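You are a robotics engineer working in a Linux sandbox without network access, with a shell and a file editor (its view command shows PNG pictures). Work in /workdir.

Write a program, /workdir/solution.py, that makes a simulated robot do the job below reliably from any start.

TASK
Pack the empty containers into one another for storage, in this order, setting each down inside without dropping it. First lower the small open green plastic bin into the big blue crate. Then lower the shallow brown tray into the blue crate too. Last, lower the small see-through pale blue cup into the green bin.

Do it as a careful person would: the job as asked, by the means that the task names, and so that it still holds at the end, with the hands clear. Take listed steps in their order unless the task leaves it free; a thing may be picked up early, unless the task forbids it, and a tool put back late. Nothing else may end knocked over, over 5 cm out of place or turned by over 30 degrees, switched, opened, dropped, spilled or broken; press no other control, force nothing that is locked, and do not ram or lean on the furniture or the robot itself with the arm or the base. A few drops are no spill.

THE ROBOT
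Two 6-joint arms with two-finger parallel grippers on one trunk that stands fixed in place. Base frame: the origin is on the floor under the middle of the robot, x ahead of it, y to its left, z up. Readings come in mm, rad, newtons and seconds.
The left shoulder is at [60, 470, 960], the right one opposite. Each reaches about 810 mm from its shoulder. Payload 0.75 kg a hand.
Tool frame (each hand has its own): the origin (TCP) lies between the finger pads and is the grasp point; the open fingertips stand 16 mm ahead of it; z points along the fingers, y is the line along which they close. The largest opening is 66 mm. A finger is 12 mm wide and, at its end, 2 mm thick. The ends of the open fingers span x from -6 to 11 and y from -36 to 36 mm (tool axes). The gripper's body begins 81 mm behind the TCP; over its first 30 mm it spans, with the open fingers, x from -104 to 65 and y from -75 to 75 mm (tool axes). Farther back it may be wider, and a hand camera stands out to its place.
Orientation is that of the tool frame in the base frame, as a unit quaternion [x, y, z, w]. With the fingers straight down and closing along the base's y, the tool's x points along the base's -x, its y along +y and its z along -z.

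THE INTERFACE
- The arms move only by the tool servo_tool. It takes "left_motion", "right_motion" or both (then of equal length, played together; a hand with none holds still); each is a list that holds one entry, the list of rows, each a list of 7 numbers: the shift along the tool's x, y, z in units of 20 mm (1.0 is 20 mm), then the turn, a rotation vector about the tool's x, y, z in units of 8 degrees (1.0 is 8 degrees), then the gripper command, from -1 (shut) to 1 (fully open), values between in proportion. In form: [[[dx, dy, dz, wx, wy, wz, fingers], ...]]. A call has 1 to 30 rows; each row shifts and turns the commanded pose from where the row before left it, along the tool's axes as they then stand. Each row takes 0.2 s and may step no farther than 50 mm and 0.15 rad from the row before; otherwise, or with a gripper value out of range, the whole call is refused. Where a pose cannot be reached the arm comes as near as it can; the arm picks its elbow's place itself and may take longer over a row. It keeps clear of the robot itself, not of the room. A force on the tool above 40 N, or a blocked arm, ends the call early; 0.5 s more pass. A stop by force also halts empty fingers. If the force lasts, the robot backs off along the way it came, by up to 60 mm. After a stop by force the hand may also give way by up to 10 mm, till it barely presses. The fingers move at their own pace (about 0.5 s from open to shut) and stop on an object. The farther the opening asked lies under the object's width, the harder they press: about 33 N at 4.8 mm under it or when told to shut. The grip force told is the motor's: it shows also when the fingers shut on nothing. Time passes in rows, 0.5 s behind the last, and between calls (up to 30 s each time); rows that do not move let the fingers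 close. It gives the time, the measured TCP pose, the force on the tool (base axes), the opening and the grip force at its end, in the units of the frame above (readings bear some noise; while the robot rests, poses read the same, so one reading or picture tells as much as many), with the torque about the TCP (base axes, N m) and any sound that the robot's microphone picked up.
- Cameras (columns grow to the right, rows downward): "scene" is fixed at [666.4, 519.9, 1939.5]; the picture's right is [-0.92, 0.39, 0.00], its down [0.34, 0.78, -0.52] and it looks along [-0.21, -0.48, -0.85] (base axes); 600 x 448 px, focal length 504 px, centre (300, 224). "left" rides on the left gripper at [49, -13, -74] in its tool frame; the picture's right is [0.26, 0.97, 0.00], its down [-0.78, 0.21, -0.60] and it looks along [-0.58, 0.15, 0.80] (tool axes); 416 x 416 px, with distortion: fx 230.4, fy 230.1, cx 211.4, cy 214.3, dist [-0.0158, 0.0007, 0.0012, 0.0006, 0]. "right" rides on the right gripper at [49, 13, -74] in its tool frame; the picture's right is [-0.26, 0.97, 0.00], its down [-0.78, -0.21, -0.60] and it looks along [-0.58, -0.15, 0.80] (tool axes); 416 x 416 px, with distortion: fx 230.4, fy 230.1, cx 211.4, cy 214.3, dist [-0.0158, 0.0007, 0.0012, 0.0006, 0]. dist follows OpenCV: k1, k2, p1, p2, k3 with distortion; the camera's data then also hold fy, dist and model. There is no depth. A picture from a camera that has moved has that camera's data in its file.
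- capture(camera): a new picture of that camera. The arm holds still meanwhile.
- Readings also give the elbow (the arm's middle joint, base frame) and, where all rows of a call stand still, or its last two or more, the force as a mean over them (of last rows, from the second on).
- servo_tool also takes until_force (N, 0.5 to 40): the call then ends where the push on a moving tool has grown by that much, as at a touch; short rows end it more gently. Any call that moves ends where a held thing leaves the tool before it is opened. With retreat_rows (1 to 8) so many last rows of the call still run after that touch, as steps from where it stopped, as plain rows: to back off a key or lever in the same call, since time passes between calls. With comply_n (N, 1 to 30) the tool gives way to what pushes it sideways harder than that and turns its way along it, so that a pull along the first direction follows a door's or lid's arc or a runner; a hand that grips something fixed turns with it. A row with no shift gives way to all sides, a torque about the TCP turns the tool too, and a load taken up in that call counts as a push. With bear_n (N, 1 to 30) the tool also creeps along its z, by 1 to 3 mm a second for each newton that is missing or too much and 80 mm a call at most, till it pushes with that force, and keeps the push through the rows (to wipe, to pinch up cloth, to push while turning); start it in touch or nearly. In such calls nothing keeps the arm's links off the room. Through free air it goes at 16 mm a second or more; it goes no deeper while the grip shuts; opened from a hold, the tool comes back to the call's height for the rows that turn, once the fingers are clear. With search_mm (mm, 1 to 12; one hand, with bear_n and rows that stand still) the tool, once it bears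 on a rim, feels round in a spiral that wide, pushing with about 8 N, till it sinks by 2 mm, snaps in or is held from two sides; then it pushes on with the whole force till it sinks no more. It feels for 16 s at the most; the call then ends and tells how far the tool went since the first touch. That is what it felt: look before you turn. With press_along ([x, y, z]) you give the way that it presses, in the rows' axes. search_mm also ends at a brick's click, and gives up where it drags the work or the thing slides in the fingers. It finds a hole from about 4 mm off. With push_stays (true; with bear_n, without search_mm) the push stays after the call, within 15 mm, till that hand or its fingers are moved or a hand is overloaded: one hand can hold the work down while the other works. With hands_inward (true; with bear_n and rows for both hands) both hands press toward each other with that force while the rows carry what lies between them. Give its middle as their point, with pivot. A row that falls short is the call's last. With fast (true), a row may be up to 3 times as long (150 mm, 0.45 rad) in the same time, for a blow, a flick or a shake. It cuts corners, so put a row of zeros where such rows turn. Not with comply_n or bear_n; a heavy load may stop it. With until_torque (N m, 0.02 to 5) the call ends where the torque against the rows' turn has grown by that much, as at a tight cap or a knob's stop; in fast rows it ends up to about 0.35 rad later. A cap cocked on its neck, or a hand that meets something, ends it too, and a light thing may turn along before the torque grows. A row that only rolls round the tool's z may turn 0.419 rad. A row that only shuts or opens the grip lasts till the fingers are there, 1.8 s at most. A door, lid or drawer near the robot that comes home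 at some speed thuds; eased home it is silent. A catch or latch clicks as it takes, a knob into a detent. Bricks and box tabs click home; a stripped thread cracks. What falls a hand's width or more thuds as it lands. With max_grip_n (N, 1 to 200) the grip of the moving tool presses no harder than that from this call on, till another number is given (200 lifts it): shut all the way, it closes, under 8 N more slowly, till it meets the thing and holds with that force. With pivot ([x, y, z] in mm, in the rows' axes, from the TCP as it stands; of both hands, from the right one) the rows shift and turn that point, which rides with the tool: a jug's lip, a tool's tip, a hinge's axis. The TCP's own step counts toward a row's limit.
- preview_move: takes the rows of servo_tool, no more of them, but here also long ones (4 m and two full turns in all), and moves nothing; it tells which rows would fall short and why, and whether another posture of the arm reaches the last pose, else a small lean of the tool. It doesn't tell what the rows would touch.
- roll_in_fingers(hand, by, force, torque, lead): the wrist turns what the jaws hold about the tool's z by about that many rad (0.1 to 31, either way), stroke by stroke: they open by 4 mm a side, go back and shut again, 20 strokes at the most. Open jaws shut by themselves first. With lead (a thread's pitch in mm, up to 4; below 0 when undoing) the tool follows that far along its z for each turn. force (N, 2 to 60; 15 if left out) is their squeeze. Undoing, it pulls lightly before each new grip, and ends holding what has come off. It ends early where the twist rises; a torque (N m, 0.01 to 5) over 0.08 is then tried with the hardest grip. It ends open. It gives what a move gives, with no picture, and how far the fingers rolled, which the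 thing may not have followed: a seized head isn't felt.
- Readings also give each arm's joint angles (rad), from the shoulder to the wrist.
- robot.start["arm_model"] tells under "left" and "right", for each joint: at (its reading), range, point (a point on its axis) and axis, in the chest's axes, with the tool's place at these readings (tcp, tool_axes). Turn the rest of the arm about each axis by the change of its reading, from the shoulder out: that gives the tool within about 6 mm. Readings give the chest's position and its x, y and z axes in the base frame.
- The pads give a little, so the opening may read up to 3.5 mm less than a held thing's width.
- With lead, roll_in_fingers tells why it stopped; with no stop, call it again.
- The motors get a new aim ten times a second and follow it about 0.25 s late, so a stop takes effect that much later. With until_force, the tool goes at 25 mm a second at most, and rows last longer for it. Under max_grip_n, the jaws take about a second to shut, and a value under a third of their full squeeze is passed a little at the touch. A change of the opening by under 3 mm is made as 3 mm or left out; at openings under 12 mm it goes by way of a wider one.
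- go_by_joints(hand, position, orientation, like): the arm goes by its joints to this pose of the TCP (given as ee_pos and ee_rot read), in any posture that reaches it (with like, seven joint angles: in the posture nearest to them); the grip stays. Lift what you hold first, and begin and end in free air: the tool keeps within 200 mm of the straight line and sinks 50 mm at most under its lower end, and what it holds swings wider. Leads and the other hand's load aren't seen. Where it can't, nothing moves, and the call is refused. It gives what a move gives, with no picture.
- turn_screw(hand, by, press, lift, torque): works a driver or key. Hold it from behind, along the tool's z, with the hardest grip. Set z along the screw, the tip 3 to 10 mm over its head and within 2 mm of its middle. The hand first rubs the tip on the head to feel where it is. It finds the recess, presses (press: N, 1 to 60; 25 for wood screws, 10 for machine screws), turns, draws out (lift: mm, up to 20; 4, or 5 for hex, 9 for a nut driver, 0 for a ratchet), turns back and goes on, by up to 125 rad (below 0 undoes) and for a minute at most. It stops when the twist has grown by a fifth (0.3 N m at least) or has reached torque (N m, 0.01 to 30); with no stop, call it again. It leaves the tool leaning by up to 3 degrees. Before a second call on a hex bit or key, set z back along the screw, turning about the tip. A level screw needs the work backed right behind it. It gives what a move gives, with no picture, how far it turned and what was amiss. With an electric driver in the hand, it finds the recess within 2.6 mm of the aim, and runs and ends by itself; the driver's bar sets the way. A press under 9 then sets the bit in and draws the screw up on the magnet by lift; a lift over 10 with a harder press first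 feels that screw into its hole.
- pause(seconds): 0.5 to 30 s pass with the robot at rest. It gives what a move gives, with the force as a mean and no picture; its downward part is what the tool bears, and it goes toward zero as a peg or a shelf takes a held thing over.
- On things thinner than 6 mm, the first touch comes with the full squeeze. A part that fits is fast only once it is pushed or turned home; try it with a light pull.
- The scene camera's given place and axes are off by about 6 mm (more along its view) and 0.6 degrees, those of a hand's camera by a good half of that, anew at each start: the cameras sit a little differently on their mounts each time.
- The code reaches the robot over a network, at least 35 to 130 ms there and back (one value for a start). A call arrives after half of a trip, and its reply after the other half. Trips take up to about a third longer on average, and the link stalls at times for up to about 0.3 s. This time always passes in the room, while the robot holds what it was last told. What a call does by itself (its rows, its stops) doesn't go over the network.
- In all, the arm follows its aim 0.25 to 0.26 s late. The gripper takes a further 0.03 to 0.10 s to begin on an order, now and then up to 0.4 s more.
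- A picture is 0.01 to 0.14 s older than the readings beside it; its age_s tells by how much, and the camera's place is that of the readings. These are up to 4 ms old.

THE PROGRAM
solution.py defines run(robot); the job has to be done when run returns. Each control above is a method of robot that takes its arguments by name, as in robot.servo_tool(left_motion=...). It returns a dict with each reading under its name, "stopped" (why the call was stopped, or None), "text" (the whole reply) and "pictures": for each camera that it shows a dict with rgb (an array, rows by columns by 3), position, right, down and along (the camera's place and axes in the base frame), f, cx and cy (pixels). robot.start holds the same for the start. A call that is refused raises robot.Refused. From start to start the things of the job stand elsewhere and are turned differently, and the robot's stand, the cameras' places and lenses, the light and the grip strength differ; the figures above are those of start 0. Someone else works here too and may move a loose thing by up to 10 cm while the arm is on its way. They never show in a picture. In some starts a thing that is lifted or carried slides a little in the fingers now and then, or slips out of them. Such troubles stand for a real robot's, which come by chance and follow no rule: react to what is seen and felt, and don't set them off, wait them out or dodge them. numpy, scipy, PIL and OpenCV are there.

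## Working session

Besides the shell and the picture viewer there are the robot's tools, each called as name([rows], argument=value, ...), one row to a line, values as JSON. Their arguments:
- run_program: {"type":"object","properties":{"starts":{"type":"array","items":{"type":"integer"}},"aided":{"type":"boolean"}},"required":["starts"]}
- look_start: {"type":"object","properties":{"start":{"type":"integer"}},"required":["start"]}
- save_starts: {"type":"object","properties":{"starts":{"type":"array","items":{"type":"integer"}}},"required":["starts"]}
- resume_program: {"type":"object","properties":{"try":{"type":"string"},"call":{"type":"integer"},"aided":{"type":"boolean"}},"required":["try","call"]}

Start 0 reads:
time: 0.0
left_ee_pos: [300.5, 470.3, 1158.3]
left_ee_rot: [0.001, 1.0, 0.0, -0.003]
left_force: [0.0, -0.2, 0.7]
left_wrist_torque: [-0.06, 0.05, 0.0]
left_finger_gap: 66.0
left_gripper_force: 0.1
left_joint angles: [-0.002, -0.335, 0.0, 1.583, 0.0, 1.899, -0.003]
left_elbow: [17.1, 469.8, 1263.0]
right_ee_pos: [300.6, -469.8, 1158.1]
right_ee_rot: [-0.001, 1.0, 0.001, -0.004]
right_force: [-0.7, 0.2, 0.1]
right_wrist_torque: [0.01, 0.01, -0.03]
right_finger_gap: 66.0
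right_gripper_force: 0.0
right_joint angles: [0.0, -0.335, 0.0, 1.585, 0.002, 1.901, -0.002]
right_elbow: [16.9, -470.0, 1263.1]
chest position: [0.0, -0.0, 959.9]
chest axes: [[1.0, 0.0, 0.0], [0.0, 1.0, 0.0], [0.0, 0.0, 1.0]]
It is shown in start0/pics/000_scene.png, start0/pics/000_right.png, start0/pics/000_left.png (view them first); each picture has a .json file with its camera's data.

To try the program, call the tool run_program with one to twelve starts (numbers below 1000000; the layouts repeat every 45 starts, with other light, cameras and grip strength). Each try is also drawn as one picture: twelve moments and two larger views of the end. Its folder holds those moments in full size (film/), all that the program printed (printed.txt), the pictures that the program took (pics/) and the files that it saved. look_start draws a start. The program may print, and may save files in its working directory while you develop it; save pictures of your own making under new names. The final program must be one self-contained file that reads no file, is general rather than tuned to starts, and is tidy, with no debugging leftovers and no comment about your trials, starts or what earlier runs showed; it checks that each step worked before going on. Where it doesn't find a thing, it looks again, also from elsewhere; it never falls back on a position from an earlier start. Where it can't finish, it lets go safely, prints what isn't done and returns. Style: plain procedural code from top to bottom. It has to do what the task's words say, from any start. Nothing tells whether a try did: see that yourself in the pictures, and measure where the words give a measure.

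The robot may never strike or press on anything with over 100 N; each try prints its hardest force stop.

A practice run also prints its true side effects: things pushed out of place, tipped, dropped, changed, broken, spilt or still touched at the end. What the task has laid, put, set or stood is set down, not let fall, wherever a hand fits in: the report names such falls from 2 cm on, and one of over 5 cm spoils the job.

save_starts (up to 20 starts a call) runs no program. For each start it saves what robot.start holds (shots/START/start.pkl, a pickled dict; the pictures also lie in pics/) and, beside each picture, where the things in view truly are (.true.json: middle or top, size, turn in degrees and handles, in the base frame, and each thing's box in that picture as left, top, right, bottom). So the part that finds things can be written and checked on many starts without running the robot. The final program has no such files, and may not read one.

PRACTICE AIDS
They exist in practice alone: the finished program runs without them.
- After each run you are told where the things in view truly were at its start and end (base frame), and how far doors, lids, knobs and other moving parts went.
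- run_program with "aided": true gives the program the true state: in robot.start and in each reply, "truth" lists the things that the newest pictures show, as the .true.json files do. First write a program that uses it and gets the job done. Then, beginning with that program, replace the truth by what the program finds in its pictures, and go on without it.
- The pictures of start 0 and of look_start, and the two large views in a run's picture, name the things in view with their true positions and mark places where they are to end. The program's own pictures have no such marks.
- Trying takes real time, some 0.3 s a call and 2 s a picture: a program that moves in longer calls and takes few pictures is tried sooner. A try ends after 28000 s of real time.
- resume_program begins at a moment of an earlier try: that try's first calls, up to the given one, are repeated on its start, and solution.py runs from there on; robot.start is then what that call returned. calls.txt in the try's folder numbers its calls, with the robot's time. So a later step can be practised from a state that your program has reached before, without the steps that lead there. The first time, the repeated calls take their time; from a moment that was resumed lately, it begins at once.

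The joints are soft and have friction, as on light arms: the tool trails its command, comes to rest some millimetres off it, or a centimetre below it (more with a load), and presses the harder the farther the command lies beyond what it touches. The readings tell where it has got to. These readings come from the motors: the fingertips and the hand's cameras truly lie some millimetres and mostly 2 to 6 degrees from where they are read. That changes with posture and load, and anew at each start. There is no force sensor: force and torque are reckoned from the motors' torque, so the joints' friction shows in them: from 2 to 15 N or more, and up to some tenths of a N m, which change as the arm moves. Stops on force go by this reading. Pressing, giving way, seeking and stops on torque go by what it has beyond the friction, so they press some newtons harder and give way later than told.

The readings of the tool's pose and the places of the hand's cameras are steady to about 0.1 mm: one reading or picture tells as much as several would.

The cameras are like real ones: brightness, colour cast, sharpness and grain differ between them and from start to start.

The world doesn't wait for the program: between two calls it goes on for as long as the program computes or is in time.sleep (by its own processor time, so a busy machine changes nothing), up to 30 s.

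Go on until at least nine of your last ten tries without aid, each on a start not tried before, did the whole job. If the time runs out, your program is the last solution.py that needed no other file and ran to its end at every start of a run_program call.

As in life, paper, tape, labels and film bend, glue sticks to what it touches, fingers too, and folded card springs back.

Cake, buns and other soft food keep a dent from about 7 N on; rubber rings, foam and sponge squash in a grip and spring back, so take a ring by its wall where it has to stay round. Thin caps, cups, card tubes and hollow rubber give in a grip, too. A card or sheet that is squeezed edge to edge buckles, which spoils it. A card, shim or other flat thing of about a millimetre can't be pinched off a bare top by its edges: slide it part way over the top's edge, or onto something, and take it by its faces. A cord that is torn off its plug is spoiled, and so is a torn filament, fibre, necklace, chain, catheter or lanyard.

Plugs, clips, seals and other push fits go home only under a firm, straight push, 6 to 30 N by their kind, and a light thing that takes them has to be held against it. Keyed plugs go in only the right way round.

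```bash
cd /workdir; ls -laR . | head -50; cat start0/pics/*.json; nproc; free -g; python3 -c "import cv2, scipy, numpy; print(cv2.__version__, scipy.__version__, numpy.__version__)"; pip list 2>/dev/null
```

```text
.:
total 16
drwxr-xr-x  4 agent agent 4096 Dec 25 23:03 .
drwxr-xr-x 22 root  root  4096 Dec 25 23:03 ..
drwxr-xr-x  2 agent agent 4096 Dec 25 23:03 pics
drwxr-xr-x  3 agent agent 4096 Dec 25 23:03 start0

./pics:
total 8
drwxr-xr-x 2 agent agent 4096 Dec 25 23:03 .
drwxr-xr-x 4 agent agent 4096 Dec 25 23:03 ..

./start0:
total 12
drwxr-xr-x 3 agent agent 4096 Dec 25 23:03 .
drwxr-xr-x 4 agent agent 4096 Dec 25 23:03 ..
drwxr-xr-x 2 agent agent 4096 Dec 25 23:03 pics

./start0/pics:
total 936
drwxr-xr-x 2 agent agent   4096 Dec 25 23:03 .
drwxr-xr-x 3 agent agent   4096 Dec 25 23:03 ..
-rw-r--r-- 1 agent agent    274 Jan  1  1970 000_left.json
-rw-r--r-- 1 agent agent 262608 Jan  1  1970 000_left.png
-rw-r--r-- 1 agent agent    274 Jan  1  1970 000_right.json
-rw-r--r-- 1 agent agent 283700 Jan  1  1970 000_right.png
-rw-r--r-- 1 agent agent    196 Jan  1  1970 000_scene.json
-rw-r--r-- 1 agent agent 384471 Jan  1  1970 000_scene.png
{"position": [252.7, 457.6, 1231.7], "right": [-0.2546, 0.9671, 0.0012], "down": [0.7791, 0.2043, 0.5926], "along": [0.5728, 0.1518, -0.8055], "f": 230.4, "cx": 211.4, "cy": 214.3, "fy": 230.1, "dist": [-0.0158, 0.0007, 0.0012, 0.0006, 0], "model": "radial", "age_s": 0.032}{"position": [252.7, -457.3, 1233.0], "right": [0.2542, 0.9671, 0.0002], "down": [0.7803, -0.2052, 0.5908], "along": [0.5715, -0.15, -0.8068], "f": 230.4, "cx": 211.4, "cy": 214.3, "fy": 230.1, "dist": [-0.0158, 0.0007, 0.0012, 0.0006, 0], "model": "radial", "age_s": 0.031}{"position": [666.4, 519.9, 1939.5], "right": [-0.9189, 0.3945, 0.0], "down": [0.3367,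 0.7842, -0.5212], "along": [-0.2056, -0.4789, -0.8534], "f": 503.9, "cx": 300.0, "cy": 224.0, "age_s": 0.077}2
               total        used        free      shared  buff/cache   available
Mem:               3           0           3           0           0           3
Swap:              0           0           0
4.12.0 1.16.1 2.3.5
```

View /workdir/start0/pics/000_scene.png

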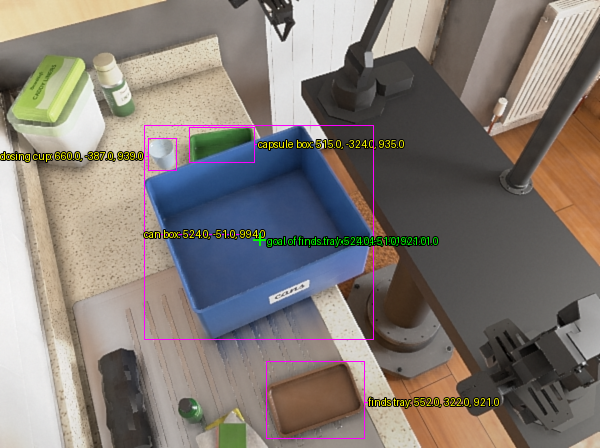

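View /workdir/start0/pics/000_right.png

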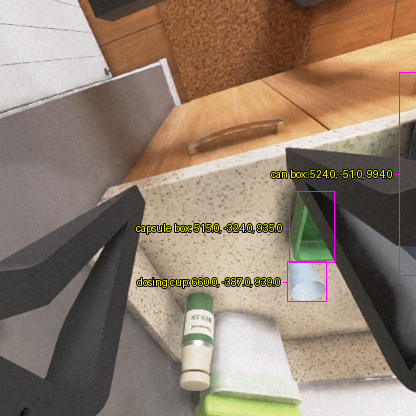

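View /workdir/start0/pics/000_left.png

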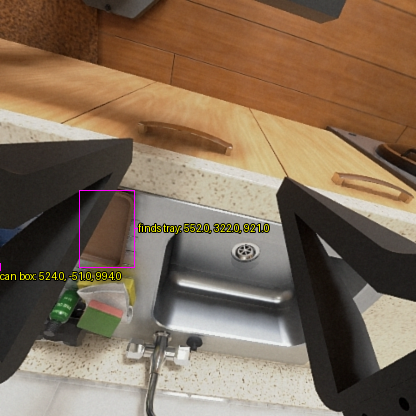

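save_starts(starts=[0,1,2,3,4,5,6,7,8,9,10,11,12,13,14,15,16,17,18,19])

```text
shots/0: start.pkl, pics/000_scene.true.json, pics/000_right.true.json, pics/000_left.true.json
shots/1: start.pkl, pics/000_scene.true.json, pics/000_right.true.json, pics/000_left.true.json
shots/2: start.pkl, pics/000_scene.true.json, pics/000_right.true.json, pics/000_left.true.json
shots/3: start.pkl, pics/000_scene.true.json, pics/000_right.true.json, pics/000_left.true.json
shots/4: start.pkl, pics/000_scene.true.json, pics/000_right.true.json, pics/000_left.true.json
shots/5: start.pkl, pics/000_scene.true.json, pics/000_right.true.json, pics/000_left.true.json
shots/6: start.pkl, pics/000_scene.true.json, pics/000_right.true.json, pics/000_left.true.json
shots/7: start.pkl, pics/000_scene.true.json, pics/000_right.true.json, pics/000_left.true.json
shots/8: start.pkl, pics/000_scene.true.json, pics/000_right.true.json, pics/000_left.true.json
shots/9: start.pkl, pics/000_scene.true.json, pics/000_right.true.json, pics/000_left.true.json
shots/10: start.pkl, pics/000_scene.true.json, pics/000_right.true.json, pics/000_left.true.json
shots/11: start.pkl, pics/000_scene.true.json, pics/000_right.true.json, pics/000_left.true.json
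shots/12: start.pkl, pics/000_scene.true.json, pics/000_right.true.json, pics/000_left.true.json
shots/13: start.pkl, pics/000_scene.true.json, pics/000_right.true.json, pics/000_left.true.json
shots/14: start.pkl, pics/000_scene.true.json, pics/000_right.true.json, pics/000_left.true.json
shots/15: start.pkl, pics/000_scene.true.json, pics/000_right.true.json, pics/000_left.true.json
shots/16: start.pkl, pics/000_scene.true.json, pics/000_right.true.json, pics/000_left.true.json
shots/17: start.pkl, pics/000_scene.true.json, pics/000_right.true.json, pics/000_left.true.json
shots/18: start.pkl, pics/000_scene.true.json, pics/000_right.true.json, pics/000_left.true.json
shots/19: start.pkl, pics/000_scene.true.json, pics/000_right.true.json, pics/000_left.true.json
```

```bash
cd /workdir; ls shots/0 shots/0/pics; cat shots/0/pics/000_scene.true.json; echo; python3 -c "
import pickle
s=pickle.load(open('shots/0/start.pkl','rb'))
for k,v in s.items():
    if k=='pictures':
        for c,p in v.items():
            print(c,{a:(b if a!='rgb' else b.shape) for a,b in p.items()})
    else: print(k,repr(v))
"
```

```text
shots/0:
pics
start.pkl

shots/0/pics:
000_left.json
000_left.png
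000_left.true.json
000_right.json
000_right.png
000_right.true.json
000_scene.json
000_scene.png
000_scene.true.json
{"time_s": 0.0, "things": [{"name": "capsule box", "centre": [515.0, -324.0, 935.0], "size": [160.0, 130.0, 50.0], "yaw": 168.0, "tilt": 0, "foot_top_z": [910.0, 960.0], "box": [189, 127, 254, 162]}, {"name": "can box", "centre": [524.0, -51.0, 994.0], "size": [380.0, 340.0, 160.0], "yaw": -178.0, "tilt": 0, "foot_top_z": [914.0, 1074.0], "box": [144, 125, 373, 339]}, {"name": "finds tray", "centre": [552.0, 322.0, 921.0], "size": [170.0, 100.0, 14.0], "yaw": -5.0, "tilt": 0, "foot_top_z": [914.0, 928.0], "box": [266, 361, 364, 438]}, {"name": "dosing cup", "centre": [660.0, -387.0, 939.0], "size": [66.0, 66.0, 58.0], "yaw": -168.0, "tilt": 0, "foot_top_z": [910.0, 968.0], "box": [148, 138, 176, 170]}]}
stopped None
text 'time: 0.0\nleft_ee_pos: [300.5, 470.3, 1158.3]\nleft_ee_rot: [0.001, 1.0, 0.0, -0.003]\nleft_force: [0.0, -0.2, 0.7]\nleft_wrist_torque: [-0.06, 0.05, 0.0]\nleft_finger_gap: 66.0\nleft_gripper_force: 0.1\nleft_joint angles: [-0.002, -0.335, 0.0, 1.583, 0.0, 1.899, -0.003]\nleft_elbow: [17.1, 469.8, 1263.0]\nright_ee_pos: [300.6, -469.8, 1158.1]\nright_ee_rot: [-0.001, 1.0, 0.001, -0.004]\nright_force: [-0.7, 0.2, 0.1]\nright_wrist_torque: [0.01, 0.01, -0.03]\nright_finger_gap: 66.0\nright_gripper_force: 0.0\nright_joint angles: [0.0, -0.335, 0.0, 1.585, 0.002, 1.901, -0.002]\nright_elbow: [16.9, -470.0, 1263.1]\nchest position: [0.0, -0.0, 959.9]\nchest axes: [[1.0, 0.0, 0.0], [0.0, 1.0, 0.0], [0.0, 0.0, 1.0]]'
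time 0.0
left_ee_pos [300.5, 470.3, 1158.3]
left_ee_rot [0.001, 1.0, 0.0, -0.003]
left_force [0.0, -0.2, 0.7]
left_wrist_torque [-0.06, 0.05, 0.0]
left_finger_gap 66.0
left_gripper_force 0.1
left_joint angles [-0.002, -0.335, 0.0, 1.583, 0.0, 1.899, -0.003]
left_elbow [17.1, 469.8, 1263.0]
right_ee_pos [300.6, -469.8, 1158.1]
right_ee_rot [-0.001, 1.0, 0.001, -0.004]
right_force [-0.7, 0.2, 0.1]
right_wrist_torque [0.01, 0.01, -0.03]
right_finger_gap 66.0
right_gripper_force 0.0
right_joint angles [0.0, -0.335, 0.0, 1.585, 0.002, 1.901, -0.002]
right_elbow [16.9, -470.0, 1263.1]
chest position [0.0, -0.0, 959.9]
chest axes [[1.0, 0.0, 0.0], [0.0, 1.0, 0.0], [0.0, 0.0, 1.0]]
scene {'position': array([ 666.4,  519.9, 1939.5]), 'right': array([-0.9189,  0.3945,  0.    ]), 'down': array([ 0.3367,  0.7842, -0.5212]), 'along': array([-0.2056, -0.4789, -0.8534]), 'f': 503.9, 'cx': 300.0, 'cy': 224.0, 'age_s': 0.077, 'rgb': (448, 600, 3)}
right {'position': array([ 252.7, -457.3, 1233. ]), 'right': array([2.542e-01, 9.671e-01, 2.000e-04]), 'down': array([ 0.7803, -0.2052,  0.5908]), 'along': array([ 0.5715, -0.15  , -0.8068]), 'f': 230.4, 'cx': 211.4, 'cy': 214.3, 'fy': 230.1, 'dist': array([-0.0158,  0.0007,  0.0012,  0.0006,  0.    ]), 'model': 'radial', 'age_s': 0.031, 'rgb': (416, 416, 3)}
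left {'position': array([ 252.7,  457.6, 1231.7]), 'right': array([-0.2546,  0.9671,  0.0012]), 'down': array([0.7791, 0.2043, 0.5926]), 'along': array([ 0.5728,  0.1518, -0.8055]), 'f': 230.4, 'cx': 211.4, 'cy': 214.3, 'fy': 230.1, 'dist': array([-0.0158,  0.0007,  0.0012,  0.0006,  0.    ]), 'model': 'radial', 'age_s': 0.032, 'rgb': (416, 416, 3)}
arm_model {'left': {'at': [-0.00157, -0.3358, 0.0, 1.58389, 0.00052, 1.89962, -0.00367], 'range': [[-3.05433, 3.05433], [-1.81514, 1.22173], [0.0, 0.0], [0.03491, 3.10669], [-3.05433, 3.05433], [-1.8326, 2.19911], [-3.05433, 3.05433]], 'point': [[60.0, 470.0, -48.0], [60.0, 470.0, 0.0], [60.0, 470.0, 0.0], [17.4, 469.9, 302.9], [207.0, 470.2, 366.3], [301.9, 470.4, 398.0], [301.2, 470.3, 293.3]], 'axis': [[0.0, 0.0, -1.0], [-0.0015, 1.0, 0.0], [0.0, 0.0, 0.0], [-0.0015, 1.0, 0.0], [-0.9483, -0.0014, -0.3173], [-0.0013, 1.0, -0.0006], [0.0059, 0.0006, 1.0]], 'slides': [False, False, False, False, False, False, False], 'tcp': [300.7, 470.3, 198.3], 'tool_axes': [[-1.0, 0.0015, 0.0051], [0.0015, 1.0, -0.0006], [-0.0051, -0.0006, -1.0]]}, 'right': {'at': [0.00035, -0.33545, 0.0, 1.58406, 0.00157, 1.90066, -0.00209], 'range': [[-3.05433, 3.05433], [-1.81514, 1.22173], [0.0, 0.0], [0.03491, 3.10669], [-3.05433, 3.05433], [-1.8326, 2.19911], [-3.05433, 3.05433]], 'point': [[60.0, -470.0, -48.1], [60.0, -470.0, 0.0], [60.0, -470.0, 0.0], [17.5, -470.0, 302.9], [207.2, -470.0, 366.2], [302.0, -469.9, 397.9], [301.3, -469.8, 293.1]], 'axis': [[0.0, 0.0, 1.0], [-0.0003, 1.0, 0.0], [0.0, 0.0, 0.0], [-0.0003, 1.0, 0.0], [0.9485, 0.0002, 0.3167], [-0.0008, 1.0, 0.0015], [-0.0076, 0.0015, -1.0]], 'slides': [False, False, False, False, False, False, False], 'tcp': [300.6, -469.6, 198.1], 'tool_axes': [[-1.0, -0.0021, 0.0068], [-0.0021, 1.0,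 0.0015], [-0.0068, 0.0015, -1.0]]}}
```

save_starts(starts=[20,21,22,23,24,25,26,27,28,29,30,31,32,33,34])

```text
shots/20: start.pkl, pics/000_scene.true.json, pics/000_right.true.json, pics/000_left.true.json
shots/21: start.pkl, pics/000_scene.true.json, pics/000_right.true.json, pics/000_left.true.json
shots/22: start.pkl, pics/000_scene.true.json, pics/000_right.true.json, pics/000_left.true.json
shots/23: start.pkl, pics/000_scene.true.json, pics/000_right.true.json, pics/000_left.true.json
shots/24: start.pkl, pics/000_scene.true.json, pics/000_right.true.json, pics/000_left.true.json
shots/25: start.pkl, pics/000_scene.true.json, pics/000_right.true.json, pics/000_left.true.json
shots/26: start.pkl, pics/000_scene.true.json, pics/000_right.true.json, pics/000_left.true.json
shots/27: start.pkl, pics/000_scene.true.json, pics/000_right.true.json, pics/000_left.true.json
shots/28: start.pkl, pics/000_scene.true.json, pics/000_right.true.json, pics/000_left.true.json
shots/29: start.pkl, pics/000_scene.true.json, pics/000_right.true.json, pics/000_left.true.json
shots/30: start.pkl, pics/000_scene.true.json, pics/000_right.true.json, pics/000_left.true.json
shots/31: start.pkl, pics/000_scene.true.json, pics/000_right.true.json, pics/000_left.true.json
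shots/32: start.pkl, pics/000_scene.true.json, pics/000_right.true.json, pics/000_left.true.json
shots/33: start.pkl, pics/000_scene.true.json, pics/000_right.true.json, pics/000_left.true.json
shots/34: start.pkl, pics/000_scene.true.json, pics/000_right.true.json, pics/000_left.true.json
```

```bash
cd /workdir; python3 -c "
import json,glob,pickle
for i in range(35):
    try:
        t=json.load(open(f'shots/{i}/pics/000_scene.true.json'))
    except Exception as e: print(i,e); continue
    s=pickle.load(open(f'shots/{i}/start.pkl','rb'))
    print(i, s['pictures']['scene']['position'], s['left_ee_pos'], s['right_ee_pos'], s['chest position'])
    for th in t['things']: print('   ',th['name'],th['centre'],th['size'],th['yaw'],th['foot_top_z'],th['box'])
"
```

```text
0 [ 666.4  519.9 1939.5] [300.5, 470.3, 1158.3] [300.6, -469.8, 1158.1] [0.0, -0.0, 959.9]
    capsule box [515.0, -324.0, 935.0] [160.0, 130.0, 50.0] 168.0 [910.0, 960.0] [189, 127, 254, 162]
    can box [524.0, -51.0, 994.0] [380.0, 340.0, 160.0] -178.0 [914.0, 1074.0] [144, 125, 373, 339]
    finds tray [552.0, 322.0, 921.0] [170.0, 100.0, 14.0] -5.0 [914.0, 928.0] [266, 361, 364, 438]
    dosing cup [660.0, -387.0, 939.0] [66.0, 66.0, 58.0] -168.0 [910.0, 968.0] [148, 138, 176, 170]
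1 [ 669.2  532.8 1898.5] [300.3, 469.9, 1158.3] [300.8, -470.4, 1158.1] [0.0, -0.2, 960.0]
    capsule box [420.0, -354.0, 935.0] [160.0, 130.0, 50.0] 175.0 [910.0, 960.0] [171, 121, 244, 182]
    can box [483.0, 51.0, 994.0] [380.0, 340.0, 160.0] 180.0 [914.0, 1074.0] [136, 155, 379, 385]
    finds tray [455.0, 337.0, 921.0] [170.0, 100.0, 14.0] 114.0 [914.0, 928.0] [292, 338, 388, 426]
    dosing cup [606.0, -320.0, 939.0] [66.0, 66.0, 58.0] -145.0 [910.0, 968.0] [132, 170, 160, 202]Traceback (most recent call last):
  File "<string>", line 9, in <module>
    for th in t['things']: print('   ',th['name'],th['centre'],th['size'],th['yaw'],th['foot_top_z'],th['box'])
                                                               ~~^^^^^^^^
KeyError: 'size'
```

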